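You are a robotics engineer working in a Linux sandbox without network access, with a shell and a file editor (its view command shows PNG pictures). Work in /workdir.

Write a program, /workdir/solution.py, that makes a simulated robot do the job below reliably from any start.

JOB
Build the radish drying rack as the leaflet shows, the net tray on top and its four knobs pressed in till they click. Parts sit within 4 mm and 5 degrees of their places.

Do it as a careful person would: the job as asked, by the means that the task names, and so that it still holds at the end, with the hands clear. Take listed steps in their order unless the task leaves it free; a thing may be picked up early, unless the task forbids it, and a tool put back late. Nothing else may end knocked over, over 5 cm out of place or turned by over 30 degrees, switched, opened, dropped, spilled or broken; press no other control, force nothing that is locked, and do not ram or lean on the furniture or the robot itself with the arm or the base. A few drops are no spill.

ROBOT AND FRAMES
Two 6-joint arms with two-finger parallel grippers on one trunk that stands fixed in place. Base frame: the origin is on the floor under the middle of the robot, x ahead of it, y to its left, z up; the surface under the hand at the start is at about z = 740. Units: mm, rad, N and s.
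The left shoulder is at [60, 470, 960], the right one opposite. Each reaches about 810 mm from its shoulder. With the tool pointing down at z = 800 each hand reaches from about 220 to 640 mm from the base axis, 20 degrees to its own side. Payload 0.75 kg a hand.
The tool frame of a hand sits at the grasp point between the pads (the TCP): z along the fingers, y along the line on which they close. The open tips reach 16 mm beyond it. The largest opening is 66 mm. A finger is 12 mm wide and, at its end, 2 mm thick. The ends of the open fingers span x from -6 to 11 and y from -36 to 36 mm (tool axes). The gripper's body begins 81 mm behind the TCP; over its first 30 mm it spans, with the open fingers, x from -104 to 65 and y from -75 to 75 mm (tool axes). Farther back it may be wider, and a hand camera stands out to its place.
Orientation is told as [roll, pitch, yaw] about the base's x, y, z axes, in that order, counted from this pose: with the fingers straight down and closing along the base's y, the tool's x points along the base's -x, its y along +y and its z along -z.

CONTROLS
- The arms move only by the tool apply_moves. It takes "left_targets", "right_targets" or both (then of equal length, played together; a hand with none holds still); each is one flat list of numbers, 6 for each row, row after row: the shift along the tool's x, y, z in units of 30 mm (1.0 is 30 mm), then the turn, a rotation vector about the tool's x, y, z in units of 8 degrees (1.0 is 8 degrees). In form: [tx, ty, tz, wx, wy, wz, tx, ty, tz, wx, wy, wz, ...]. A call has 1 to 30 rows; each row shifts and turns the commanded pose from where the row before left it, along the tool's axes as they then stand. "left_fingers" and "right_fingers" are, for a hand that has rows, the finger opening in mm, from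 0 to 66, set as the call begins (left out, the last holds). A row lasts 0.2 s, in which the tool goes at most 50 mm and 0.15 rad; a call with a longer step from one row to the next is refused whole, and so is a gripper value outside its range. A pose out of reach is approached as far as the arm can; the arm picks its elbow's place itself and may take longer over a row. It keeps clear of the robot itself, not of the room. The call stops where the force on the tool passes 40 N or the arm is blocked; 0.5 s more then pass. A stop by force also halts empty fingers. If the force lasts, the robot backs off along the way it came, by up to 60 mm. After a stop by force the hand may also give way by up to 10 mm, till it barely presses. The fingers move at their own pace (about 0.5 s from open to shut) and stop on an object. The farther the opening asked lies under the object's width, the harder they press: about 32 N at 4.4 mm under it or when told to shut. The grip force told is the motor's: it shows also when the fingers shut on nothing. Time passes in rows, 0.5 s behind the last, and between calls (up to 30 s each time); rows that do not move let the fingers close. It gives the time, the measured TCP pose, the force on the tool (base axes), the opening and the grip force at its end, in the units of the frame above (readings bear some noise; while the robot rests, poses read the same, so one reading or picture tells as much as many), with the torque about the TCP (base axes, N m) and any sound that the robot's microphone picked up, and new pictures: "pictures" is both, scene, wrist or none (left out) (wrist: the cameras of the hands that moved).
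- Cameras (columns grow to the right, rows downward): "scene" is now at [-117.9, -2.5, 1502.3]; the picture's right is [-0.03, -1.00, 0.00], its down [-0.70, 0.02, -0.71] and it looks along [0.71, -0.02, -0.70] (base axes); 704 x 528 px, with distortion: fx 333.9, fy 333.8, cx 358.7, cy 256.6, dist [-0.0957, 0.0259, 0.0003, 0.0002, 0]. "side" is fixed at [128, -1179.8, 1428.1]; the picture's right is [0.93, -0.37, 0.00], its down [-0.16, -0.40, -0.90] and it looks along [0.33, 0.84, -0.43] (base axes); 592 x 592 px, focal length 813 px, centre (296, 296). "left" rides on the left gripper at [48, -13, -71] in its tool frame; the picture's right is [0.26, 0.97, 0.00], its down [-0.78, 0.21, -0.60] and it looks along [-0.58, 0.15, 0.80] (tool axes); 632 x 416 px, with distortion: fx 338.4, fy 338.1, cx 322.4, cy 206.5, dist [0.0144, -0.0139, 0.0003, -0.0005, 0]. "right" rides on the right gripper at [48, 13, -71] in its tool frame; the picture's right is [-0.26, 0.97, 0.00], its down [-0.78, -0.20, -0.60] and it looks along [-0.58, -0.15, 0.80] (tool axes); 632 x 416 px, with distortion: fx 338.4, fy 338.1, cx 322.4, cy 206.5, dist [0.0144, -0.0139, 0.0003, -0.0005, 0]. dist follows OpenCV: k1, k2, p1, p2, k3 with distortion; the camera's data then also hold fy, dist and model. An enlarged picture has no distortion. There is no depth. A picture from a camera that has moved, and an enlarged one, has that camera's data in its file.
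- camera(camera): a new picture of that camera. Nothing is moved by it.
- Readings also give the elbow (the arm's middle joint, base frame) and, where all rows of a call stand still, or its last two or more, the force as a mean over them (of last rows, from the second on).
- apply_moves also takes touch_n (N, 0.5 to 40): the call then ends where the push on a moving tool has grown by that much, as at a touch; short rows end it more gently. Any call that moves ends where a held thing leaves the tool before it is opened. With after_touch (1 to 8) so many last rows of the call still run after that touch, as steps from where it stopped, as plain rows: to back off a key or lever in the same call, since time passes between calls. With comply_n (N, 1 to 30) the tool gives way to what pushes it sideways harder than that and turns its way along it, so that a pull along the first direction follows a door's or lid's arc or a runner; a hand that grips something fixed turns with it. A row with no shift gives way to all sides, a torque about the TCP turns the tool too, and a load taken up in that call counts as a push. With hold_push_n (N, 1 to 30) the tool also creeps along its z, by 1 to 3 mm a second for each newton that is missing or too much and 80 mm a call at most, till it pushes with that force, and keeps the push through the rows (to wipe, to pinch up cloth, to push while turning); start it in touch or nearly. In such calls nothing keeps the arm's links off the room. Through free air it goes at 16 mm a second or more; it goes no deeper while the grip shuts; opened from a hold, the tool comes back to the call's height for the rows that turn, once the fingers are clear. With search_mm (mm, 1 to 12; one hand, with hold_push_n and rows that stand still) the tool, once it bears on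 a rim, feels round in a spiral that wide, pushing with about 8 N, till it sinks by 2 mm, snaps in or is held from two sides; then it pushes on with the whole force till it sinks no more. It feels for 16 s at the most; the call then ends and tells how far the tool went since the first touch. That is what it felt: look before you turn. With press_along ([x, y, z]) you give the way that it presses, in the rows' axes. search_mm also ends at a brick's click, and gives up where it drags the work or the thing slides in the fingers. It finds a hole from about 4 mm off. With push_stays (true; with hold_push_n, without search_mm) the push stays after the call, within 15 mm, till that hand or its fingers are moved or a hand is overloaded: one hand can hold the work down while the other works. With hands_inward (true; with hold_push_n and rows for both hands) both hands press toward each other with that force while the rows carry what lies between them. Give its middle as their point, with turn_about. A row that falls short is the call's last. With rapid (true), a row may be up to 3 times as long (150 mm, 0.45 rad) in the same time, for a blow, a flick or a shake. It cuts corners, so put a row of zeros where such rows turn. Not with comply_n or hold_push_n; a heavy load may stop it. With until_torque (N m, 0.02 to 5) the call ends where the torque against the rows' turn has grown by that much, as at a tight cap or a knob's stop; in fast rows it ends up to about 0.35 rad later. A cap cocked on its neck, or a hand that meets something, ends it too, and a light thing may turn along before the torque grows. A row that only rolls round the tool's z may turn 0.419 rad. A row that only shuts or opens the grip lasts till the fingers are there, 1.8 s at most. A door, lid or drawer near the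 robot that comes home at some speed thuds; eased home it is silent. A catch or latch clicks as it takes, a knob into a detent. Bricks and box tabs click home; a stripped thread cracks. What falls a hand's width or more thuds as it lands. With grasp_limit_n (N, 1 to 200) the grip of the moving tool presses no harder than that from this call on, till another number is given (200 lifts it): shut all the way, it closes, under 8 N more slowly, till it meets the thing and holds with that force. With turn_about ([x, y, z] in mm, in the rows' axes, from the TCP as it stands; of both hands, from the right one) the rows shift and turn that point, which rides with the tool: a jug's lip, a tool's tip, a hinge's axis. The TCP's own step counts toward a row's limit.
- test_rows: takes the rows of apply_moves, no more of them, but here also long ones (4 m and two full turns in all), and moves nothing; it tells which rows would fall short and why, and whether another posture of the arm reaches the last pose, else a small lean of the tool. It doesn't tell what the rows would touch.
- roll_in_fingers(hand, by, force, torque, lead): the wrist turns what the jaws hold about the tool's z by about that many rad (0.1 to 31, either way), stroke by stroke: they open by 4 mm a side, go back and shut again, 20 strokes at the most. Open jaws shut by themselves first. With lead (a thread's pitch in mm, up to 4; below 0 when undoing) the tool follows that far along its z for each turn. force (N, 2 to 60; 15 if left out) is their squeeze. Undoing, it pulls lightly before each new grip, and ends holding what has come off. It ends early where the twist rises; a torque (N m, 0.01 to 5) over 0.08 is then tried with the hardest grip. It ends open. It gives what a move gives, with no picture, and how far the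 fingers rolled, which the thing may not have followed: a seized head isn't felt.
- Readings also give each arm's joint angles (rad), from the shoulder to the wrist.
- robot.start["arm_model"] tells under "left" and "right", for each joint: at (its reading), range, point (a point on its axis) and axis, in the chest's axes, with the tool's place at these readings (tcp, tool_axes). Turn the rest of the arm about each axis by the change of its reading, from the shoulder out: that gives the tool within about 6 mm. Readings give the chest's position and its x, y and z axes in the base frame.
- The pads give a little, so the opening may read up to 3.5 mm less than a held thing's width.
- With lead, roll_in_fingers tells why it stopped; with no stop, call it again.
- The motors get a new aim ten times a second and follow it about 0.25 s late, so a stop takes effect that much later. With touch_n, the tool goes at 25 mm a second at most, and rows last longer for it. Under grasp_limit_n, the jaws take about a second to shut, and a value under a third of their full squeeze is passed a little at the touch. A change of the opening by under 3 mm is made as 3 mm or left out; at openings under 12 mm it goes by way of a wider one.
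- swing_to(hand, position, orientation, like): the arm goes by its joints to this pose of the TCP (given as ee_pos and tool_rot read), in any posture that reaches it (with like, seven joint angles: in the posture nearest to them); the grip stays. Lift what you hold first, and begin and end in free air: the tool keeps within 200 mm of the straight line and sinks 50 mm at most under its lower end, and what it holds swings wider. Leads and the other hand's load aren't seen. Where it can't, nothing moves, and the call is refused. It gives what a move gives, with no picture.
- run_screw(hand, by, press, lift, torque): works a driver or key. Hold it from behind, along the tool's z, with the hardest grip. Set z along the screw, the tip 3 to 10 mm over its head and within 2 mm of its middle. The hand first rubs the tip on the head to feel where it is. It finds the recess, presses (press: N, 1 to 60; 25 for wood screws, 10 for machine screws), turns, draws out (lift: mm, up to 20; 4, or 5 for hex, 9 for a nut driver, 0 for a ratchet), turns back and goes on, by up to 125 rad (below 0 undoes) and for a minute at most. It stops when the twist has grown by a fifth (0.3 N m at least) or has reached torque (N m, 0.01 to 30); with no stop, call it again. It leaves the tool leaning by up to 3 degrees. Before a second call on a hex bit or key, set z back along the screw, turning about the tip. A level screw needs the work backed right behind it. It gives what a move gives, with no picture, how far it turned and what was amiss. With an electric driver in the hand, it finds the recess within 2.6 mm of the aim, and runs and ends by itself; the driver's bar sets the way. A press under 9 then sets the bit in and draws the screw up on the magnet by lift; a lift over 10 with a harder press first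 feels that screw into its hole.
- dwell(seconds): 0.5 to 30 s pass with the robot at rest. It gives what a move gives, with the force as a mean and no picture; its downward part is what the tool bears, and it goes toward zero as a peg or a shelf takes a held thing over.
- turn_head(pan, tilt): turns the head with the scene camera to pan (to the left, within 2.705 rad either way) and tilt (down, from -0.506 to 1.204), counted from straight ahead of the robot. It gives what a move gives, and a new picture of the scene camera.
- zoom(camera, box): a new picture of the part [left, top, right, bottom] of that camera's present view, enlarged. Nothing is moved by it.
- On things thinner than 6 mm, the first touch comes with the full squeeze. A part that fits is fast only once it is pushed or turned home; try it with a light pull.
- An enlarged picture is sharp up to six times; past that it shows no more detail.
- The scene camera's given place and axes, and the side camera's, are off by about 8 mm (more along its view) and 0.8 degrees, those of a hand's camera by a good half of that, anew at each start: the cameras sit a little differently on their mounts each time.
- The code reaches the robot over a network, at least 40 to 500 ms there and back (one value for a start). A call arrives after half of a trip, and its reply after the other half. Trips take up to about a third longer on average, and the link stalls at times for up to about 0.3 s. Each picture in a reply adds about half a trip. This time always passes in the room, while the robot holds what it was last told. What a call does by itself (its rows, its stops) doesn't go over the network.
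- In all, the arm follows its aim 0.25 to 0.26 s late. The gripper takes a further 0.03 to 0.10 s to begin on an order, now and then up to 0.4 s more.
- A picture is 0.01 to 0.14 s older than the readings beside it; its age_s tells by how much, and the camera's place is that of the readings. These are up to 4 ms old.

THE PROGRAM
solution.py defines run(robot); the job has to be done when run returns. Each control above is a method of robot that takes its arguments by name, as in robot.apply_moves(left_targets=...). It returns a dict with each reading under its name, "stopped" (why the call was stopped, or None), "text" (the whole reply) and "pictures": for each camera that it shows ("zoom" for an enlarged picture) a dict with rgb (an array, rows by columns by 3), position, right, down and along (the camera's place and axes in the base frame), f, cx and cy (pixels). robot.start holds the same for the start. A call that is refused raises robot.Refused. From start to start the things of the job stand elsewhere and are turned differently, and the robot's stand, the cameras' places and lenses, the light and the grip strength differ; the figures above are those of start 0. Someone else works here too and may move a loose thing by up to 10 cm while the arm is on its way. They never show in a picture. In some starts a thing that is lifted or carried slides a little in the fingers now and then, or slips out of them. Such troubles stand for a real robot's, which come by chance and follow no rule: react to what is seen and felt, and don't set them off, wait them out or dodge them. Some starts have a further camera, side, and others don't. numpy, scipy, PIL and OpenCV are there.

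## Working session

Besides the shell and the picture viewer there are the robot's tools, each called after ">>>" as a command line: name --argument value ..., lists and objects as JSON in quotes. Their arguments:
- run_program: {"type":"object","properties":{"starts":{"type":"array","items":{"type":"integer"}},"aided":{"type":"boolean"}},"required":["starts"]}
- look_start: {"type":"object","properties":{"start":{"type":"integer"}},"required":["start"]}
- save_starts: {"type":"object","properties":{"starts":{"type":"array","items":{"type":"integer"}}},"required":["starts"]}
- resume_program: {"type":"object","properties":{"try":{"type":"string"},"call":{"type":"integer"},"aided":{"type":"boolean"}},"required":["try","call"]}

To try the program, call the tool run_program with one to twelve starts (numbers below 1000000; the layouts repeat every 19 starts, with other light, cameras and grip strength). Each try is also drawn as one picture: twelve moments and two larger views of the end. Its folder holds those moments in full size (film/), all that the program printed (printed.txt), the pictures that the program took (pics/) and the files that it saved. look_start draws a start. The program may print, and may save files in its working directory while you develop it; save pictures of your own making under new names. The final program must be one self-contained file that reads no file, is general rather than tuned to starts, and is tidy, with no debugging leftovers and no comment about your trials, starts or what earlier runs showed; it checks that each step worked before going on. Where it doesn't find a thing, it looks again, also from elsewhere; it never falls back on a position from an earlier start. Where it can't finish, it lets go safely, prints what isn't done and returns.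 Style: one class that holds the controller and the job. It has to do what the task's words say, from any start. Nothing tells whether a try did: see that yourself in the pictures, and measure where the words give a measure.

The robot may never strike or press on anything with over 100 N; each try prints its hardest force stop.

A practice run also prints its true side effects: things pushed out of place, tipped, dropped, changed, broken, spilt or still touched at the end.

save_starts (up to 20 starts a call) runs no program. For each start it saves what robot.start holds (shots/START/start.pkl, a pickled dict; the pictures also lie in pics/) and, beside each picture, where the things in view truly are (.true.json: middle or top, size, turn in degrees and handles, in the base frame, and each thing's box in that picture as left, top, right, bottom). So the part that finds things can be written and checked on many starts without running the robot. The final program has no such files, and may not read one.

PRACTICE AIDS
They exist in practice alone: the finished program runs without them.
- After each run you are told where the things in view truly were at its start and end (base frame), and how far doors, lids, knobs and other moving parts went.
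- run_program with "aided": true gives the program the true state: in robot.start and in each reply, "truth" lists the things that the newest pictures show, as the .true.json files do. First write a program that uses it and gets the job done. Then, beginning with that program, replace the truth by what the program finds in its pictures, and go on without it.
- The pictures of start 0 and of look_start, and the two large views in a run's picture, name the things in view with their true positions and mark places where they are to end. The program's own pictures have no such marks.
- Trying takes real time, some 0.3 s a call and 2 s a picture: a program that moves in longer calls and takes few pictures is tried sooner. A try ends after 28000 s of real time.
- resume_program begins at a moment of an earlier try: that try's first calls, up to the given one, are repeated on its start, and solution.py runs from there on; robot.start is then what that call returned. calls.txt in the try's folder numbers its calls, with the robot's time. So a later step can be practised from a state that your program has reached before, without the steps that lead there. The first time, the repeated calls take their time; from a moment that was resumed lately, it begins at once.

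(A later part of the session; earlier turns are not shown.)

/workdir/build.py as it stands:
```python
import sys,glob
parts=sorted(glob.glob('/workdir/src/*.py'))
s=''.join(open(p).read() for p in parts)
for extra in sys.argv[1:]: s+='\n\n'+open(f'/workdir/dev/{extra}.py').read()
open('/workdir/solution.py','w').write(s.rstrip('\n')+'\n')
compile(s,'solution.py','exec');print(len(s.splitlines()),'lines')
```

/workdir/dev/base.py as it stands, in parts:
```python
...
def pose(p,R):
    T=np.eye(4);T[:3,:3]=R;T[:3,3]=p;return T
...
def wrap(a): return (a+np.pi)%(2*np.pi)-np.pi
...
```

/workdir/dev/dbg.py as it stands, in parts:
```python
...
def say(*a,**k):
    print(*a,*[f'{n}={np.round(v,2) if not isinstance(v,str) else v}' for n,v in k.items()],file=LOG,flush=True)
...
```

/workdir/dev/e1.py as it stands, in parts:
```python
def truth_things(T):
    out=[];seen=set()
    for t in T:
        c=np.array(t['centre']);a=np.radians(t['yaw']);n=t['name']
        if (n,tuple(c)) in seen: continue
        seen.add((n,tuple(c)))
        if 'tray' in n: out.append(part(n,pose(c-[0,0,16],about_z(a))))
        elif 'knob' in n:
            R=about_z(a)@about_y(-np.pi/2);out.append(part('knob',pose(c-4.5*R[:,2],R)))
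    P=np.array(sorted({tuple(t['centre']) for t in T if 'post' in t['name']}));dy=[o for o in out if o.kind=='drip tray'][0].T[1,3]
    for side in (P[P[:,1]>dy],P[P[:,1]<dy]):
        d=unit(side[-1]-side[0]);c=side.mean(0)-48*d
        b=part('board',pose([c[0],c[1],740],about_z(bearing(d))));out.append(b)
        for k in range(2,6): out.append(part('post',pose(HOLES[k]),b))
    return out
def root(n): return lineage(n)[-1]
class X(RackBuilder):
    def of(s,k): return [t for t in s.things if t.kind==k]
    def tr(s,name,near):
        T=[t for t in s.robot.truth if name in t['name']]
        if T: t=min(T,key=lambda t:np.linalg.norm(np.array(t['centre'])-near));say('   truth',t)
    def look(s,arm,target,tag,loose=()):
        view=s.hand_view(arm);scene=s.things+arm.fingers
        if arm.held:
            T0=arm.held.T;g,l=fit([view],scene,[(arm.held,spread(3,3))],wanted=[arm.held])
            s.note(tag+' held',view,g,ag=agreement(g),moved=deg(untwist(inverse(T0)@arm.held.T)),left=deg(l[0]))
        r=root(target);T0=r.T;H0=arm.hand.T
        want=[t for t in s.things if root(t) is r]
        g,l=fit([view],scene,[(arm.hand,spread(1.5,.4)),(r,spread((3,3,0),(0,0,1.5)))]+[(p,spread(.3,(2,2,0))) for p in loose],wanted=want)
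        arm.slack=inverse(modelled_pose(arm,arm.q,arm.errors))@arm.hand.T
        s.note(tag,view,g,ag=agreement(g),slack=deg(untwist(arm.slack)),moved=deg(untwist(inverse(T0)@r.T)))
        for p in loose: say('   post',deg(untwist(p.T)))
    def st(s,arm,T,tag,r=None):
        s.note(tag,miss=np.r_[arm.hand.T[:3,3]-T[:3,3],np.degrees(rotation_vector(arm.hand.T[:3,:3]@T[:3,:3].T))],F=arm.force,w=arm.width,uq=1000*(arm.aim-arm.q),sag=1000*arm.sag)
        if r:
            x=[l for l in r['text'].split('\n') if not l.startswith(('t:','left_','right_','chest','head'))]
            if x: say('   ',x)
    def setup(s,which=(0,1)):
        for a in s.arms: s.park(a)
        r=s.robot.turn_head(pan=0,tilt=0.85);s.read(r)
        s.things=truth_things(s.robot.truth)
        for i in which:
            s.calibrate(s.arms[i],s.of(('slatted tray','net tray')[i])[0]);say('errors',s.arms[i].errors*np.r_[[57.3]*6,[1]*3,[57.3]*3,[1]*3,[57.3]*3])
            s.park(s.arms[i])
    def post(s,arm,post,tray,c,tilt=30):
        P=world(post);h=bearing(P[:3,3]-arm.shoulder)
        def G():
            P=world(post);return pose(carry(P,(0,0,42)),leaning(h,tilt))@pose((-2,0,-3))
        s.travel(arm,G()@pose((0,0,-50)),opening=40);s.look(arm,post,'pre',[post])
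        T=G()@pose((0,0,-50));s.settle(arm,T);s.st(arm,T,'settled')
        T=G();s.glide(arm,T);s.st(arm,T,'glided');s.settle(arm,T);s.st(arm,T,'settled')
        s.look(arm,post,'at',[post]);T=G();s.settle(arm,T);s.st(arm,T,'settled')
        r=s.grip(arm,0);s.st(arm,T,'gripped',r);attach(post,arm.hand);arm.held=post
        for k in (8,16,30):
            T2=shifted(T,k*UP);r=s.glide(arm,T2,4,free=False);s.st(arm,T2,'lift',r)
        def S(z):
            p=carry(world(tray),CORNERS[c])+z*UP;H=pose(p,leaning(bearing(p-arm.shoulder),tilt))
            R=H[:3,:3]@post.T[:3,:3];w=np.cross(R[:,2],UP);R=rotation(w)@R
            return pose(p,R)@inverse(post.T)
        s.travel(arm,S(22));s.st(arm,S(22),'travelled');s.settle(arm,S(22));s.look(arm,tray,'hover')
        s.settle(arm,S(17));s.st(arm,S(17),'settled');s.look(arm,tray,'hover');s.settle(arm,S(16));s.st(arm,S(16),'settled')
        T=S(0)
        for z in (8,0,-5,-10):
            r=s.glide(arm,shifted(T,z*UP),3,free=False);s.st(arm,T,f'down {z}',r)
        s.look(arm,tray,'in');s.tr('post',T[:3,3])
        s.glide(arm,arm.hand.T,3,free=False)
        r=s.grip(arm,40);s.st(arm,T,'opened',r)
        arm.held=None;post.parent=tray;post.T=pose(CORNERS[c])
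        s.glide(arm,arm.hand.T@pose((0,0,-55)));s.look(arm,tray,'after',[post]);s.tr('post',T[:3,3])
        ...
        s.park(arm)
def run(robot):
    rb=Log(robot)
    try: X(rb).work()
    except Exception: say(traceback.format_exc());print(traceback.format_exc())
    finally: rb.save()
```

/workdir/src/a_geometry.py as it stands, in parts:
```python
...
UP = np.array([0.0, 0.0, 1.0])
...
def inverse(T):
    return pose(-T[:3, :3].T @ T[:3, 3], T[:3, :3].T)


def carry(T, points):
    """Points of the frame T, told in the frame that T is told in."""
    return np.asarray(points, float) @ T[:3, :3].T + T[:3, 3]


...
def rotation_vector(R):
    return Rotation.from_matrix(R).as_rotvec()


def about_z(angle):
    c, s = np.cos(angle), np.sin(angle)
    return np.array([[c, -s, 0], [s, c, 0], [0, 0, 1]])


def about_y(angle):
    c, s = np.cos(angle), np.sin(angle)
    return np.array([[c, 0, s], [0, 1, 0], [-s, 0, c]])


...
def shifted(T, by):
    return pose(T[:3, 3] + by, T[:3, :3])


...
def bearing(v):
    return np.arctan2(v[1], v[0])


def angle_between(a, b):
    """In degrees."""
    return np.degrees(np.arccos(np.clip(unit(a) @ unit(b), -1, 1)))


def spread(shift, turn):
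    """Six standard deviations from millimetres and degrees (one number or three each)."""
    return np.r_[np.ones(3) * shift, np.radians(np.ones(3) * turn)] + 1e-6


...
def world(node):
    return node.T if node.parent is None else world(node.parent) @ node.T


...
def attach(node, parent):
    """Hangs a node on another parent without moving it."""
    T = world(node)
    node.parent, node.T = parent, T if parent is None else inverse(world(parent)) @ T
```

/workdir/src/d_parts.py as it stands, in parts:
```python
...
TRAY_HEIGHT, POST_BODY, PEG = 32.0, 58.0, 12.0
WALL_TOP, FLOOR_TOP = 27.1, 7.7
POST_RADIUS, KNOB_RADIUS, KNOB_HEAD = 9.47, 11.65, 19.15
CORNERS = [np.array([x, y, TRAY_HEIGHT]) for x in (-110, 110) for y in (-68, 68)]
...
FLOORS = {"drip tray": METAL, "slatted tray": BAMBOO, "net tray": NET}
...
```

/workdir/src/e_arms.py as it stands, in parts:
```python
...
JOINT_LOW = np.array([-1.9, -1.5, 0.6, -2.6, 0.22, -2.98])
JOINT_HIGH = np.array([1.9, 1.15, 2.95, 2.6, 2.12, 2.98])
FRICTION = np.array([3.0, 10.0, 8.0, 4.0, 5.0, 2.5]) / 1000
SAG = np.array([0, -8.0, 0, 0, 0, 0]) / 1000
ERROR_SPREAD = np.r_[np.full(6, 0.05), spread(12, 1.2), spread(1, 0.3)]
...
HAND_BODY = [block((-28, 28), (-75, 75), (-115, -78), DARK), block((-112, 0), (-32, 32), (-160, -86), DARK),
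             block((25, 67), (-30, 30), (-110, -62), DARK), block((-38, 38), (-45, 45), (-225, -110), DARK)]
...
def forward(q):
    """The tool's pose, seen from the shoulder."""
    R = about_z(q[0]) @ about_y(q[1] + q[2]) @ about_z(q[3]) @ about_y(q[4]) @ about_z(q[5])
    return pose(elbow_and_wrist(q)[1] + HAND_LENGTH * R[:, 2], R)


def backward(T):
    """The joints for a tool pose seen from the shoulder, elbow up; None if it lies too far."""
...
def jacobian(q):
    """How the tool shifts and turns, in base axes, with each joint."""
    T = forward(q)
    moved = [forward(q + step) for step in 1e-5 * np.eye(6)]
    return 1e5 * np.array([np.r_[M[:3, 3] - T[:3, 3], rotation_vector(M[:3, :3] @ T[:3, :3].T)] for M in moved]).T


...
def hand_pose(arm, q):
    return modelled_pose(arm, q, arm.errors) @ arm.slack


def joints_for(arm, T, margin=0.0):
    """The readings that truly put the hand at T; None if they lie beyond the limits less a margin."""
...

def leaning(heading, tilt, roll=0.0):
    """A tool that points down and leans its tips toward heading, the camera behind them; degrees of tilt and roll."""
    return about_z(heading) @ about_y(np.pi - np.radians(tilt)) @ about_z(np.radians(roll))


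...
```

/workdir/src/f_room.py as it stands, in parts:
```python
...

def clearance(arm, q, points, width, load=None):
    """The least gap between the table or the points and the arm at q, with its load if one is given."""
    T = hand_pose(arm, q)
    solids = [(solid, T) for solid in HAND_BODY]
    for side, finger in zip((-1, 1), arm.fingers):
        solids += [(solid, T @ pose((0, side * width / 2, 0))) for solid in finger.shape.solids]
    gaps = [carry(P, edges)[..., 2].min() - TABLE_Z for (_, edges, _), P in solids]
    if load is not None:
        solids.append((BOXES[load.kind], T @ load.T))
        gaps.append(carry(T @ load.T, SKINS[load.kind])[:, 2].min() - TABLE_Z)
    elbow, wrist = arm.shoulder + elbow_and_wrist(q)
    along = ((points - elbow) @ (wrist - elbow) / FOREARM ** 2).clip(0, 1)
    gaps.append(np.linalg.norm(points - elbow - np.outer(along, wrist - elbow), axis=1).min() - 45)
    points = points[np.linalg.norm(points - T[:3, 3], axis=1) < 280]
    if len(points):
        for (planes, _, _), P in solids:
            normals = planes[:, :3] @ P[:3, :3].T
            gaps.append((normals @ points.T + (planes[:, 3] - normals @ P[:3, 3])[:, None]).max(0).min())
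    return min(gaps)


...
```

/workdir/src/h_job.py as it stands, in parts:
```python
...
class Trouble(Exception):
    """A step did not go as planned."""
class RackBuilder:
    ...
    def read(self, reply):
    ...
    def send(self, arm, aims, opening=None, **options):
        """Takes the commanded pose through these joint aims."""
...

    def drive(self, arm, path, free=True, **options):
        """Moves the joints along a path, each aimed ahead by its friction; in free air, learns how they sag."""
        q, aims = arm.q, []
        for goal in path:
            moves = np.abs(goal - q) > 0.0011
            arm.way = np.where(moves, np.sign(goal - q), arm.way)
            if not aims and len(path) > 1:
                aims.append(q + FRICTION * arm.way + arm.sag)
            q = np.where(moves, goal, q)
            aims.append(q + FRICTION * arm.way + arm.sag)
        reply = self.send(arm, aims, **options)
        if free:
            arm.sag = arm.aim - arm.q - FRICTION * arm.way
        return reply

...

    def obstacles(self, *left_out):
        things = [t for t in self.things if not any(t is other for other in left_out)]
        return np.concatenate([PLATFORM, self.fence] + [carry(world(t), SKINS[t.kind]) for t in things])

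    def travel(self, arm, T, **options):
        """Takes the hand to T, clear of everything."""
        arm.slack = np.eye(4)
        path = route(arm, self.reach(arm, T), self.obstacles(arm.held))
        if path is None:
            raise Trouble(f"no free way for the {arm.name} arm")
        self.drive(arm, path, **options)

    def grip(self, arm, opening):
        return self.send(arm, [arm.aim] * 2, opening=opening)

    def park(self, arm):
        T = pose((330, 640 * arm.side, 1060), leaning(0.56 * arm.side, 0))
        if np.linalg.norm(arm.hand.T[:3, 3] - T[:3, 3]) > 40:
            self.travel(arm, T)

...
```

View /workdir/my/a.png

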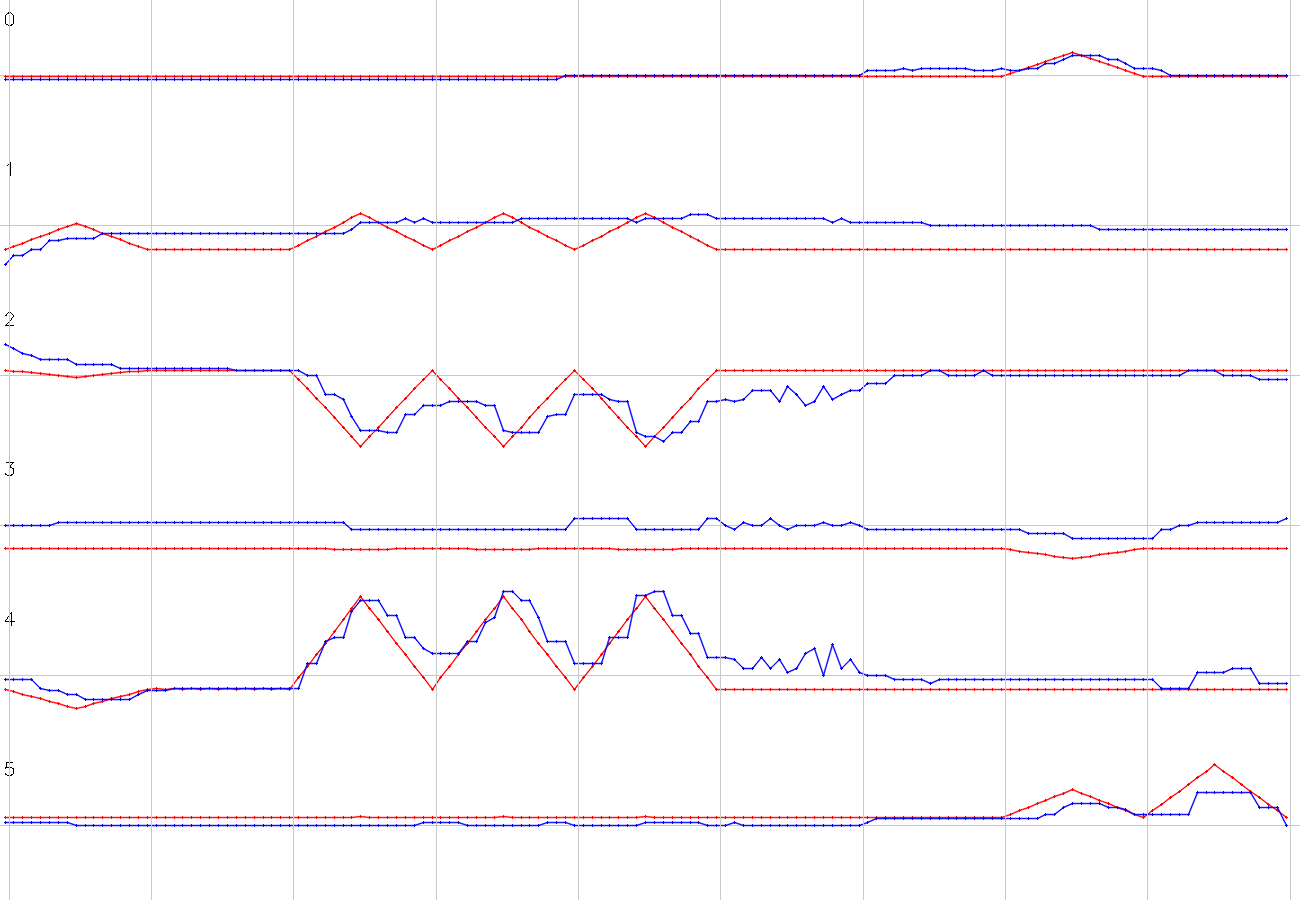

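```bash
cd /workdir; python - <<'EOF'
s=open('src/e_arms.py').read()
s=s.replace("FRICTION = np.array([3.0, 10.0, 8.0, 4.0, 5.0, 2.5]) / 1000\nSAG = np.array([0, -8.0, 0, 0, 0, 0]) / 1000",
"FRICTION = np.array([1.5, 13.0, 5.0, 2.0, 2.0, 2.0]) / 1000\nSAG = np.array([0, -10.0, 0, 0, 0, 0]) / 1000\nSHIFT_GRID = np.array(list(itertools.product(range(-4, 5), repeat=3)), float)")
s=s.replace('''def leaning(''','''def give_way(way, step, band):
    """What joints do when their aims step: how far they move, and how far they then pull against their friction."""
    strain = way * band + step
    return strain - np.clip(strain, -band, band), np.clip(strain / band, -1, 1)


def shift_for(arm, q, way, point, goal, height_weight):
    """The shift of the command that brings a point of the hand nearest to goal, whichever joints stick."""
    here = carry(hand_pose(arm, q), point)
    motion = 1e5 * np.array([carry(hand_pose(arm, q + step), point) - here for step in 1e-5 * np.eye(6)])
    steps = np.linalg.inv(jacobian(q))[:, :3].T
    best = miss = goal - here
    for size in (4.5, 1.2, 0.3):
        shifts = best + size * SHIFT_GRID
        cost = 0.004 * ((shifts - miss) ** 2).sum(1)
        for band in (0.75 * FRICTION, 1.25 * FRICTION):
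            cost += (((give_way(way, shifts @ steps, band)[0] @ motion - miss) * (1, 1, height_weight)) ** 2).sum(1)
        best = shifts[cost.argmin()]
    return best


def leaning(''')
open('src/e_arms.py','w').write(s)
EOF
cat > src/g_plans.py <<'EOF'
# ---------------------------------------------------------------- grips

BACK_OFF, HOVER = 45.0, 24.0
OPENINGS = {"post": 38, "knob": 44, "drip tray": 28, "slatted tray": 28, "net tray": 28}
WIDTHS = {"post": 2 * POST_RADIUS, "knob": 2 * KNOB_RADIUS, "drip tray": 8, "slatted tray": 8, "net tray": 8}
SPINS = [pose(turn=about_z(angle)) for angle in np.radians(np.arange(0, 360, 15))]


def is_lying(T):
    return abs(T[2, 2]) < 0.7


def laid(place, heading):
    """The pose of a post or knob that lies with its top toward heading."""
    return pose(place, about_z(heading) @ about_y(np.pi / 2))


def pinch(place, heading, tilt, room):
    """The hand that pinches at place and reaches no farther than room below it; tilt in degrees."""
    R = leaning(heading, tilt)
    corner = max(-R[2, 0] * (x - 1.5) for x in (-5, 9))
    return pose(place, R) @ pose((-1.5, 0, -max(2.0, 16.2 + (room - corner) / R[2, 2])))


def grasps(thing):
    """Ways to take a thing where it is: for each, its cost and the hand poses that give the same hold."""
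    T, kind = world(thing), thing.kind
    if kind in FLOORS:
        walls = [((x, 68 * s, WALL_TOP), 0, abs(x) / 60) for s in (-1, 1) for x in (0, -35, 35)]
        walls += [((110 * s, 0, WALL_TOP), np.pi / 2, 0.6) for s in (-1, 1)]
        return [(cost + abs(tilt) / 40, [T @ pinch(place, heading + flip, tilt, WALL_TOP - FLOOR_TOP - 3)])
                for place, heading, cost in walls for flip in (0, np.pi) for tilt in (0, 12, -12, 24, -24, 36)]
    radius = WIDTHS[kind] / 2
    middle = (0, 0, 9.5 if kind == "knob" else 42 if not is_lying(T) else 36)
    if is_lying(T):
        heading = bearing(T[:, 2])
        return [(0.0, [pinch(carry(T, middle), heading + flip, tilt, radius - 2.2)])
                for flip in (0, np.pi) for tilt in (-38, -33, -25, -12, 0, 12, 25, 33, 39, 45, 51)]
    return [(abs(tilt - 20) / 40, [T @ spin @ pinch(middle, 0, tilt, middle[2] - 1.5) for spin in SPINS])
            for tilt in (0, 10, 18, 26, 34, 42, 50, -20, -35)]


def posture_cost(q):
    room = np.minimum(q - JOINT_LOW, JOINT_HIGH - q)
    return (0.06 / (room + 0.04)).sum() + 0.3 * abs(q[3]) + 0.05 * abs(q[5])


def best_station(arm, poses, points, opening, load=None):
    """Of the hand poses for taking or leaving a thing, the cheapest that can be come to and left: (cost, pose)."""
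    reachable = []
    for T in poses:
        if T[2, 2] > -0.5 or np.linalg.norm(T[:3, 3] - arm.shoulder) > 800:
            continue
        joints = []
        for P in (T, shifted(T, HOVER * UP), T @ pose((0, 0, -BACK_OFF))):
            joints.append(joints_for(arm, P, 0.05))
            if joints[-1] is None:
                break
        else:
            reachable.append((max(posture_cost(q) for q in joints), T, joints))
    best = (np.inf, None)
    for cost, T, (at, above, behind) in sorted(reachable, key=lambda r: r[0]):
        if cost >= best[0]:
            break
        gap = clearance(arm, at, points, opening, tips=False)
        if gap > 3:
            gap = min(gap, clearance(arm, behind, points, opening), clearance(arm, above, points, opening, load) + 3)
        if gap > 3:
            best = min(best, (cost + max(0.0, 12 / gap - 0.6), T), key=lambda b: b[0])
    return best


EOF
python - <<'EOF'
s=open('/workdir/src/f_room.py').read()
s=s.replace('''def clearance(arm, q, points, width, load=None):
    """The least gap between the table or the points and the arm at q, with its load if one is given."""''','''def clearance(arm, q, points, width, load=None, tips=True):
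    """The least gap between the arm at q, with its load, and the points or the table (which the tips may near)."""''')
s=s.replace("for (_, edges, _), P in solids]\n    if load","for (_, edges, _), P in (solids if tips else solids[:len(HAND_BODY)])]\n    if load")
open('/workdir/src/f_room.py','w').write(s)
s=open('/workdir/src/h_job.py').read()
a=s.index("    def drive(");b=s.index("    def obstacles(")
s=s[:a]+'''    def drive(self, arm, path, **options):
        """Moves the joints along a path through free air, each aimed ahead by its friction."""
        q, aims = arm.q, []
        for goal in path:
            arm.way = np.where(np.abs(goal - q) > 1e-4, np.sign(goal - q), arm.way)
            q = goal
            aims.append(q + FRICTION * arm.way + arm.sag)
        reply = self.send(arm, aims, **options)
        arm.sag += 0.5 * (q - arm.q)
        return reply

    def slide(self, arm, point, goal, step=5.0, height_weight=1.0, **options):
        """Takes a point of the hand straight to goal. The command only shifts, as small turns get lost."""
        start, first = carry(arm.hand.T, point), arm.q
        q, aims = arm.q, [arm.aim]
        count = int(np.linalg.norm(goal - start) / step) + 1
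        for place in np.linspace(start, goal, count + 1)[1:]:
            aim = backward(shifted(forward(aims[-1]), shift_for(arm, q, arm.way, point, place, height_weight)))
            if aim is None:
                raise Trouble(f"the {arm.name} arm cannot reach")
            aim = aims[-1] + wrap(aim - aims[-1])
            moved, arm.way = give_way(arm.way, aim - aims[-1], FRICTION)
            q = q + moved
            aims.append(aim)
        reply = self.send(arm, aims[1:], **options)
        unforeseen = (np.abs(q - first) < 1e-4) & (np.abs(arm.q - first) > 0.0035)
        arm.way = np.where(unforeseen, np.sign(arm.q - first), arm.way)
        return reply

    def settle(self, arm, point, goal, height=1.5):
        """Brings a point of the hand onto goal: sideways as well as can be read, in height to within height."""
        for _ in range(5):
            miss = goal - carry(arm.hand.T, point)
            self.note('settle', miss=miss, way=arm.way)
            if np.hypot(*miss[:2]) < 0.7 and abs(miss[2]) < height:
                break
            self.slide(arm, point, goal, 12, 0.7 / height)

    def square_up(self, arm, T, tolerance):
        """Turns the hand to T, first a little aside so that the last turn is large enough to be followed."""
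        for _ in range(4):
            miss = rotation_vector(T[:3, :3] @ arm.hand.T[:3, :3].T)
            self.note('square', miss=np.degrees(miss))
            if np.linalg.norm(miss / np.radians(tolerance)) < 1:
                break
            goal = self.reach(arm, T)
            arm.sag = arm.aim - arm.q - FRICTION * arm.way
            self.drive(arm, [goal + (0, -0.004, 0, 0, 0.03, 0), goal])

    def reach(self, arm, T):
        q = joints_for(arm, T)
        if q is None:
            raise Trouble(f"the {arm.name} arm cannot reach")
        return q

'''+s[b:]
open('/workdir/src/h_job.py','w').write(s)
s=open('/workdir/dev/e1.py').read()
a=s.index("    def post(s");b=s.index("def run(robot)")
s=s[:a]+'''    def plan(s,thing,goals):
        best=(np.inf,);t0=time.time();pts=s.obstacles(thing);op=OPENINGS[thing.kind]
        for arm in s.arms:
            arm.slack=np.eye(4)
            for cost,poses in grasps(thing):
                c1,T1=best_station(arm,poses,pts,op)
                if cost+c1>=best[0]: continue
                W=world(thing)
                hold=inverse(T1)@W
                c2,T2=best_station(arm,[g@inverse(hold) for g in goals],pts,op)
                if cost+c1+c2<best[0]: best=(cost+c1+c2,arm,T1,T2,hold)
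        say('plan',thing.kind,best[0],time.time()-t0)
        if len(best)>1: say('  ',best[1].name,'tilts',angle_between(best[2][:3,2],-UP),angle_between(best[3][:3,2],-UP),best[2][2,0],joints_for(best[1],best[2]),joints_for(best[1],best[3]))
        return best
    def carry_to(s,thing,seat,goals,lower=None):
        cost,arm,T1,T2,hold=s.plan(thing,goals);O=np.zeros(3);op=OPENINGS[thing.kind];tray=thing.kind in FLOORS
        for a in s.arms:
            if a is not arm: s.park(a)
        goal=T2@hold
        if seat is not None: goal=inverse(world(seat))@goal
        G=lambda:world(thing)@inverse(hold)
        s.travel(arm,T1@pose((0,0,-BACK_OFF)),opening=op);s.look(arm,thing,'pre',[thing] if thing.kind=='post' else [])
        if thing.kind=='knob': s.tr('knob',T1[:3,3])
        s.square_up(arm,G()@pose((0,0,-BACK_OFF+5)),1.2)
        s.slide(arm,O,carry(G(),(0,0,-20)),10);s.slide(arm,O,G()[:3,3]+2*UP,7);s.settle(arm,O,G()[:3,3],1.0);s.st(arm,G(),'at')
        r=s.grip(arm,0);s.st(arm,G(),'gripped',r);attach(thing,arm.hand);arm.held=thing
        tip=carry(thing.T,(0,0,0 if tray else -PEG))
        g=carry(arm.hand.T,tip)+HOVER*UP;r=s.slide(arm,tip,g,4);s.note('lifted',miss=carry(arm.hand.T,tip)-g,F=arm.force)
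        S=lambda:(world(seat)@goal if seat is not None else goal)
        H=lambda z:shifted(S(),z*UP)@inverse(thing.T)
        s.travel(arm,H(HOVER));s.look(arm,seat,'hover')
        tip=carry(thing.T,(0,0,0 if tray else -PEG));P=lambda z:carry(H(z),tip)
        s.square_up(arm,H(HOVER-2),(1,1,.3) if tray else 1.2)
        s.slide(arm,tip,P(17),4);s.settle(arm,tip,P(15))
        if tray: s.look(arm,seat,'hover2');s.settle(arm,tip,P(15))
        for z in (7,-1):
            r=s.slide(arm,tip,P(z),3);s.note(f'down {z}',miss=carry(arm.hand.T,tip)-P(0),F=arm.force);s.sound(r)
        if lower: lower(arm,tip,P(0))
        r=s.grip(arm,op);s.sound(r);arm.held=None;thing.parent=seat;thing.T=goal
        s.slide(arm,O,carry(arm.hand.T,(0,0,-BACK_OFF)),10);s.look(arm,thing,'after');s.tr(thing.kind,world(thing)[:3,3])
    def sound(s,r):
        x=[l for l in r['text'].split('\\n') if not l.startswith(('t:','left','right','chest','head'))]
        if x: say('   ',x)
    def press(s,arm,tip,P):
        for k in range(9):
            m=carry(arm.hand.T,tip)-P
            r=s.send(arm,[backward(shifted(forward(arm.aim),np.r_[-m[:2],-3]))]);s.note('press',miss=carry(arm.hand.T,tip)-P,F=arm.force,uq=1000*(arm.aim-arm.q),cmd=forward(arm.aim)[:3,3]-forward(arm.q)[:3,3]);s.sound(r)
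            if 'click' in r['text']: break
        arm.way=np.zeros(6);s.drive(arm,[arm.q])
    def work(s):
        s.setup()
        drip=s.of('drip tray')[0];tray=drip
        s.carry_to(drip,None,[pose((470,-25,740),about_z(a)) for a in (np.pi/2,-np.pi/2)])
        def corners(tray): return sorted(CORNERS,key=lambda c:(np.sign(carry(world(tray),c)[1]),-carry(world(tray),c)[0]))
        for nxt in ('slatted tray','net tray'):
            for c in corners(tray):
                y=carry(world(tray),c)[1]
                p=min([p for p in s.of('post') if p.parent.kind=='board' and (world(p)[1,3]>0)==(y>0)],key=lambda p:world(p)[0,3])
                s.carry_to(p,tray,[world(tray)@pose(c)@sp for sp in SPINS])
            t=s.of(nxt)[0];s.carry_to(t,tray,[world(tray)@pose((0,0,90),about_z(a)) for a in (0,np.pi)]);tray=t
        for c in corners(tray):
            goals=[world(tray)@pose(c)@sp for sp in SPINS]
            k=min([k for k in s.of('knob') if k.parent is None],key=lambda k:s.plan(k,goals)[0])
            if s.plan(k,goals)[0]<99: s.carry_to(k,tray,goals,s.press)
        for a in s.arms: s.park(a)
'''+s[b:]
s=s.replace("        r=root(target);","        if target is None: return\n        r=root(target);")
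s=s.replace("if x: say('   ',x)\n    def setup","\n    def setup").replace("x=[l for l in r['text'].split('\\n') if not l.startswith(('t:','left_','right_','chest','head'))]\n","s.sound(r)\n")
s=s.replace(",uq=1000*(arm.aim-arm.q),sag=1000*arm.sag)",")")
s=s.replace("(r,spread((3,3,0),(0,0,1.5)))]","(r,spread((3,3,0),(0,0,1.5)) if r.kind!='knob' else spread((0,2,2),(5,0,0)))]")
s=s.replace("R=about_z(a)@about_y(-np.pi/2);","R=about_z(a+np.pi)@about_y(np.pi/2);")
open('/workdir/dev/e1.py','w').write(s)
EOF
python build.py dbg e1
```

```text
1114 lines
```

>>> run_program --starts '[2]' --aided true

```text
start 2: the program ran to its end; ended at 508 s after 265 calls; force stops 0; side effects: none; picture: runs/010_start2/film.png
truly, at the start (base frame, mm): drip tray middle [487.0, -50.0, 756.0], turned -85.0 degrees; slatted tray middle [485.0, 441.0, 756.0], turned -134.0 degrees; net tray middle [515.0, -419.0, 756.0], turned 132.0 degrees; bamboo post middle [550.0, 143.0, 785.0], turned -81.0 degrees; bamboo post middle [463.0, -217.0, 785.0], turned -91.0 degrees; bamboo post middle [597.0, 151.0, 785.0], turned -81.0 degrees; bamboo post middle [511.0, -218.0, 785.0], turned -91.0 degrees; bamboo post middle [645.0, 158.0, 785.0], turned -81.0 degrees; bamboo post middle [559.0, -218.0, 785.0], turned -91.0 degrees; bamboo post middle [692.0, 166.0, 785.0], turned -81.0 degrees; bamboo post middle [607.0, -219.0, 785.0], turned -91.0 degrees; corner knob middle [392.0, 162.0, 752.0], turned 158.0 degrees; corner knob middle [316.0, -134.0, 752.0], turned 140.0 degrees; corner knob middle [407.0, 244.0, 752.0], turned -27.0 degrees; corner knob middle [336.0, 101.0, 752.0], turned 123.0 degrees; peg board middle [487.0, -218.0, 748.0], turned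 -91.0 degrees
truly, at the end (base frame, mm): drip tray middle [469.0, -21.0, 756.0], turned -91.0 degrees; slatted tray middle [470.0, -22.0, 793.0], turned -91.0 degrees; net tray middle [469.0, -15.0, 825.0], turned -90.0 degrees; bamboo post middle [439.0, 56.0, 772.0], turned -178.0 degrees; bamboo post middle [501.0, -222.0, 765.0], turned 171.0 degrees; bamboo post middle [355.0, 212.0, 750.0], turned -37.0 degrees; bamboo post middle [270.0, -117.0, 749.0], turned 35.0 degrees; bamboo post middle [591.0, 37.0, 750.0], turned 7.0 degrees; bamboo post middle [541.0, -182.0, 758.0], turned -136.0 degrees; bamboo post middle [387.0, -33.0, 749.0], turned -1.0 degrees; bamboo post middle [415.0, -180.0, 758.0], turned -48.0 degrees; corner knob middle [385.0, 161.0, 752.0], turned 71.0 degrees; corner knob middle [276.0, -181.0, 752.0], turned 49.0 degrees; corner knob middle [407.0, 244.0, 752.0], turned -27.0 degrees; corner knob middle [336.0, 101.0, 752.0], turned 123.0 degrees
```

```bash
cd /workdir; grep -v calib runs/010_start2/dbg.txt | cut -c1-170 | head -105
```

```text
errors [ 1.  -0.1  0.2 -3.2 -2.4 -1.9 -6.6  0.8  1.1 -0.4  0.1  0.2 -0.1 -0.   0.2 -0.1  0.  -0. ]
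errors [ 0.4  0.1 -1.3 -0.6  4.6  5.3  9.5 -2.5 -1.7  0.1  0.6  0.1 -0.3 -0.2 -0.1 -0.1  0.1  0. ]
plan drip tray 1.1257958662128202 0.1324443817138672
   right tilts 0.0 0.0 -1.2246467991473532e-16 [ 0.9  0.9  1.1  0.   1.  -0.9] [ 0.9  1.   1.   0.   1.1 -0.7]
[40 136s] pre ag=[  0.9 248. ] slack=[ 0.2 -0.4 -0.1 -0.2  0.1 -0. ] moved=[-1.  -1.6 -0.   0.   0.  -0.5]
[40 136s] square miss=[ 0.4  0.7 -0.6]
[42 138s] settle miss=[ 0.8  0.9 -1.7] way=[ 0.4  1.   1.  -1.  -1.   1. ]
[43 139s] settle miss=[1.2 1.4 2.4] way=[ 0.6  1.  -1.  -0.9  1.   0.9]
[44 140s] settle miss=[-0.1 -0.1 -0.3] way=[ 0.5  1.  -1.  -0.8  1.   0.8]
[44 140s] at miss=[ 0.1  0.1  0.3 -0.3 -0.7  0.8] F=[-3.2 -3.5  1.1] w=28.1
[45 141s] gripped miss=[ 0.1  0.1  0.3 -0.3 -0.7  0.6] F=[-2.2 -2.3  2.3] w=7.8
[46 144s] lifted miss=[ -4.3  -5.4 -16.1] F=[ 2.2  2.4 -6.1]
[48 146s] hover held ag=[ 0.8 62. ] moved=[ 0.  -0.9  0.3 -1.4 -0.3  0.3] left=[3.  0.4 2.9 0.9 2.7 0.8]
[48 146s] square miss=[ 1.  -1.7 -0.7]
[49 147s] square miss=[ 0.9 -0.3  0.2]
[50 148s] square miss=[ 0.9 -0.6  0.2]
[51 149s] square miss=[ 0.8 -0.8 -0.3]
[53 151s] settle miss=[-0.4 -0.9 -5. ] way=[ 1.   1.  -1.  -0.9  1.   1. ]
[54 152s] settle miss=[-0.7 -1.3 -4.5] way=[ 0.3  0.4  1.  -1.  -1.   0.8]
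[55 153s] settle miss=[ 0.3 -0.   0.2] way=[-0.1  0.3  1.  -1.  -1.   0.8]
[56 154s] hover2 held ag=[ 0.9 63. ] moved=[ 0.  -0.1  0.  -0.1  0.1  0. ] left=[3.  0.4 2.9 0.9 2.7 0.8]
[56 154s] settle miss=[1.1 0.9 1.4] way=[-0.1  0.3  1.  -1.  -1.   0.8]
[57 155s] settle miss=[ 0.6  0.1 -0.4] way=[-1.   1.  -1.  -0.7  1.  -0.5]
[58 156s] down 7 miss=[ 2.3  3.8 20. ] F=[ 1.1  0.6 -6.1]
[59 158s] down -1 miss=[1.  3.  6.5] F=[ 3.1  3.4 -4.3]
[62 162s] after ag=[  1. 243.] slack=[ 0.5  0.3 -0.4  0.   0.1  0. ] moved=[-2.   1.2 -0.  -0.   0.  -0.1]
   truth {'name': 'drip tray', 'centre': [474.0, -23.0, 756.0], 'size': [247.0, 163.0, 32.0], 'yaw': -90.0, 'tilt': 0, 'foot_top_z': [740.0, 772.0]}
plan post 0.9821696705912113 0.1998295783996582
   right tilts 18.000000000000007 17.999999999904432 -0.3090169943749475 [ 0.6  0.5  1.9 -0.1  0.4  0. ] [ 0.6  0.7  1.3 -0.1  0.7  0.1]
[64 168s] pre ag=[  1. 173.] slack=[-0.1  0.1 -0.   0.  -0.  -0. ] moved=[-0.1 -0.6  0.   0.   0.  -0. ]
   post [-24.    0.   16.   -0.1   0.2  -0. ]
[64 168s] square miss=[-2.7  3.8 -0. ]
[65 169s] square miss=[ 0.1 -0.2 -0.2]
[67 172s] settle miss=[-0.6 -0.8 -2.3] way=[-1.  1. -1. -1. -1. -1.]
[68 173s] settle miss=[-2.2 -1.4 -2. ] way=[-1.   0.8  1.  -1.  -1.  -0.5]
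[69 173s] settle miss=[ 0.2 -0.4  0.4] way=[-1.   0.5  1.  -1.  -1.  -0.2]
[69 173s] at miss=[-0.2  0.4 -0.4  0.3 -0.3  0.2] F=[ 0.8  1.  -0.2] w=38.3
[70 175s] gripped miss=[ 0.1 -0.3 -0.5  0.3 -0.2  0.4] F=[0.6 0.8 1.1] w=17.7
[71 177s] lifted miss=[-2.3 -1.9 -2.7] F=[-0.2  0.  -2.6]
[73 182s] hover held ag=[  0.7 127. ] moved=[ 0.4  0.1 -0.5  0.2  0.2 -0. ] left=[0.4 0.2 0.4 0.3 0.8 3. ]
[73 182s] hover ag=[  0.9 175. ] slack=[ 0.5  0.2  0.3 -0.   0.1 -0.1] moved=[-0.3  1.7  0.   0.  -0.  -0.1]
[73 182s] square miss=[-0.1 -0.2  0.1]
[74 183s] settle miss=[ 1.4  0.1 -0.9] way=[ 1.   1.   0.9 -1.  -1.   1. ]
[75 184s] settle miss=[ 0.5 -0.4  0.2] way=[-1.   1.  -1.   0.4  1.  -1. ]
[76 185s] down 7 miss=[-0.8  0.3  6.7] F=[-2.4 -3.3  0.4]
[77 187s] down -1 miss=[-0.2  1.  -0.4] F=[-3.9 -2.5  0.9]
[80 190s] after ag=[  0.9 255. ] slack=[ 0.2  0.1 -0.1  0.   0.  -0. ] moved=[ 0.1 -0.7 -0.  -0.   0.   0.2]
   truth {'name': 'bamboo post', 'centre': [543.0, -133.0, 801.0], 'size': [19.0, 19.0, 82.0], 'yaw': -106.0, 'tilt': 0, 'foot_top_z': [760.0, 842.0]}
plan post 0.9199656023097839 0.16303396224975586
   right tilts 17.999999999775138 17.99999999997434 -0.30901699437121477 [ 0.5  0.6  1.7 -0.   0.5 -0.1] [ 0.8  0.5  1.8 -0.   0.5 -0.1]
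[82 194s] pre ag=[  1. 224.] slack=[-1.3  0.  -0.9  0.1 -0.2  0.1] moved=[-3.3 -2.  -0.   0.   0.   1.2]
   post [24.   0.  16.   0.   0.1 -0. ]
[82 194s] square miss=[-0.3  0.1  1. ]
[84 197s] settle miss=[3.5 0.9 0. ] way=[-1.  1. -1. -0. -1. -1.]
[85 198s] settle miss=[-0.8 -0.8 -0.1] way=[-1.   1.  -1.   0.8  1.  -1. ]
[86 199s] settle miss=[ 0.1 -0.1  0.3] way=[-1.   0.5 -1.   1.   1.  -1. ]
[86 199s] at miss=[-0.1  0.1 -0.3 -0.1  0.7 -1.1] F=[-2.1 -1.2  0.7] w=38.3
[87 200s] gripped miss=[ 1.1 -0.4  0.3 -0.3  0.4 -1.1] F=[-1.2 -1.1  1.8] w=17.7
[88 202s] lifted miss=[-0.6 -0.3 -1.5] F=[ 0.4 -0.6 -2. ]
[90 206s] hover held ag=[  0.9 121. ] moved=[ 1.2 -0.4  1.3 -0.1  0.1 -0. ] left=[0.6 0.3 0.3 0.4 0.8 3. ]
[90 206s] hover ag=[  0.9 247. ] slack=[ 0.2  0.1 -0.3 -0.   0.1 -0. ] moved=[-0.3  1.1  0.   0.   0.  -0. ]
[90 206s] square miss=[0.1 0.1 0.1]
[91 208s] settle miss=[ 0.  -1.2 -2.4] way=[ 1.  1.  1. -1. -1.  1.]
[92 208s] settle miss=[ 1.  -0.3  0.5] way=[-1.   1.  -0.3  0.7 -0.4 -1. ]
[93 209s] settle miss=[0.1 0.2 0.4] way=[-1.   0.9  0.5  1.  -1.  -1. ]
[94 211s] down 7 miss=[-0.   0.1  7.3] F=[-0.1 -0.8  1.2]
[95 212s] down -1 miss=[0.5 0.1 0.5] F=[-3.3 -3.6  4.5]
[98 216s] after ag=[  0.9 331. ] slack=[ 0.1  0.3 -0.3  0.1 -0.1 -0.1] moved=[ 0.5  0.3  0.  -0.  -0.   0. ]
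   truth {'name': 'bamboo post', 'centre': [407.0, -133.0, 801.0], 'size': [19.0, 19.0, 82.0], 'yaw': -74.0, 'tilt': 0, 'foot_top_z': [760.0, 842.0]}
plan post 1.1136869430248555 0.11738443374633789
   left tilts 18.000000000000007 17.999999996384773 -0.3090169943749475 [-0.6  0.8  1.2  0.2  0.9 -0.3] [-0.7  0.9  1.   0.   1.   0.2]
[101 229s] pre ag=[  1. 196.] slack=[ 0.5 -0.1  0.8  0.   0.1 -0. ] moved=[ 1.1 -0.   0.  -0.  -0.  -0.2]
   post [-24.    0.   16.    0.1   0.2   0. ]
[101 229s] square miss=[-0.1  0.8 -0.3]
[103 232s] settle miss=[-0.4 -0.4 -1.4] way=[ 1.   1.  -1.  -0.8 -0.7  1. ]
[104 233s] settle miss=[-0.8 -0.   0.5] way=[-1.   1.  -1.  -0.1 -1.  -1. ]
[105 234s] settle miss=[-0.8 -0.2 -0.4] way=[-1.   0.3 -1.  -0.9  1.  -0.1]
[106 235s] settle miss=[-0.2 -0.7 -0.2] way=[-1.  -0.2 -0.4 -1.   1.  -0.4]
[107 236s] settle miss=[ 0.4  0.3 -0.2] way=[-1.  -0.1  0.1 -0.5 -0.7 -1. ]
[107 236s] at miss=[-0.4 -0.3  0.2  1.   0.2  0.4] F=[-1.3  1.1 -0.8] w=38.0
[108 237s] gripped miss=[-0.6 -0.1  0.4  1.   0.3  0.5] F=[-2.3  0.8  0.4] w=17.7
[109 239s] lifted miss=[-1.8 -0.4 -4.8] F=[ 0.6 -0.8 -3. ]
[111 242s] hover held ag=[  0.8 111. ] moved=[ 0.5 -0.1 -0.6 -0.4 -1.9  0. ] left=[0.4 0.2 0.6 0.2 0.8 3. ]
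[111 242s] hover ag=[  0.9 156. ] slack=[ 0.2 -0.2  0.2  0.1  0.1  0. ] moved=[-0.   1.1  0.   0.   0.  -0. ]
[111 242s] square miss=[ 0.6  1.7 -0.1]
[112 244s] square miss=[-0.1 -0.1  0.4]
[113 245s] settle miss=[-1.1 -0.6 -3.2] way=[ 1.  1. -1. -1. -1.  1.]
[114 246s] settle miss=[-1.6 -0.2  0.2] way=[-1.   1.  -1.  -0.3 -1.  -1. ]
[115 246s] settle miss=[-0.8  0.8 -0.3] way=[-1.   0.3 -1.  -0.2  1.  -1. ]
[116 247s] settle miss=[-0.8  0.8 -0.3] way=[ 0.6 -0.2 -0.6 -0.5  1.   0.4]
[117 248s] settle miss=[ 0.4 -0.1 -0. ] way=[ 1.  -0.5 -0.7 -0.7  1.   0.9]
[118 250s] down 7 miss=[-1.3  0.3  8.6] F=[ 4.4 -2.5  0.2]
[119 251s] down -1 miss=[ 0.  -0.7  0.5] F=[ 0.2 -0.5  7.8]
[122 255s] after ag=[  0.9 196. ] slack=[ 0.5 -0.1  1.1  0.1  0.   0. ] moved=[ 0.4 -0.2  0.   0.   0.   0.2]
   truth {'name': 'bamboo post', 'centre': [541.0, 88.0, 801.0], 'size': [19.0, 19.0, 82.0], 'yaw': -106.0, 'tilt': 0, 'foot_top_z': [760.0, 842.0]}
plan post 1.171145939888997 0.10088348388671875
   left tilts 18.00000000058878 17.999999995459785 -0.3090169943847205 [-0.6  1.   0.9  0.1  1.  -0.2] [-0.9  0.6  1.6  0.1  0.7 -0. ]
[124 258s] pre ag=[  0.9 236. ] slack=[-0.  -0.3 -0.1 -0.   0.  -0. ] moved=[ 0.6  0.9  0.  -0.   0.  -0.4]
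   post [24.  -0.  16.   0.2  0.1 -0. ]
[124 258s] square miss=[ 0.1  0.1 -0.5]
[126 261s] settle miss=[ 0.8  1.3 -1.5] way=[ 1.   1.  -1.  -0.3 -1.   1. ]
[127 262s] settle miss=[-1.5 -0.2 -0. ] way=[ 1.   1.  -1.  -0.6 -1.   1. ]
[128 263s] settle miss=[-0.7 -0.8  0.2] way=[-1.   0.2 -0.7 -0.3  1.  -0.8]
[129 264s] settle miss=[-1.5 -0.3 -1.9] way=[-1.   0.2 -1.  -0.1  1.  -1. ]
[130 265s] settle miss=[-0.3  0.4 -0.6] way=[-1.  -0.9  1.   0.2  0.3 -1. ]
```

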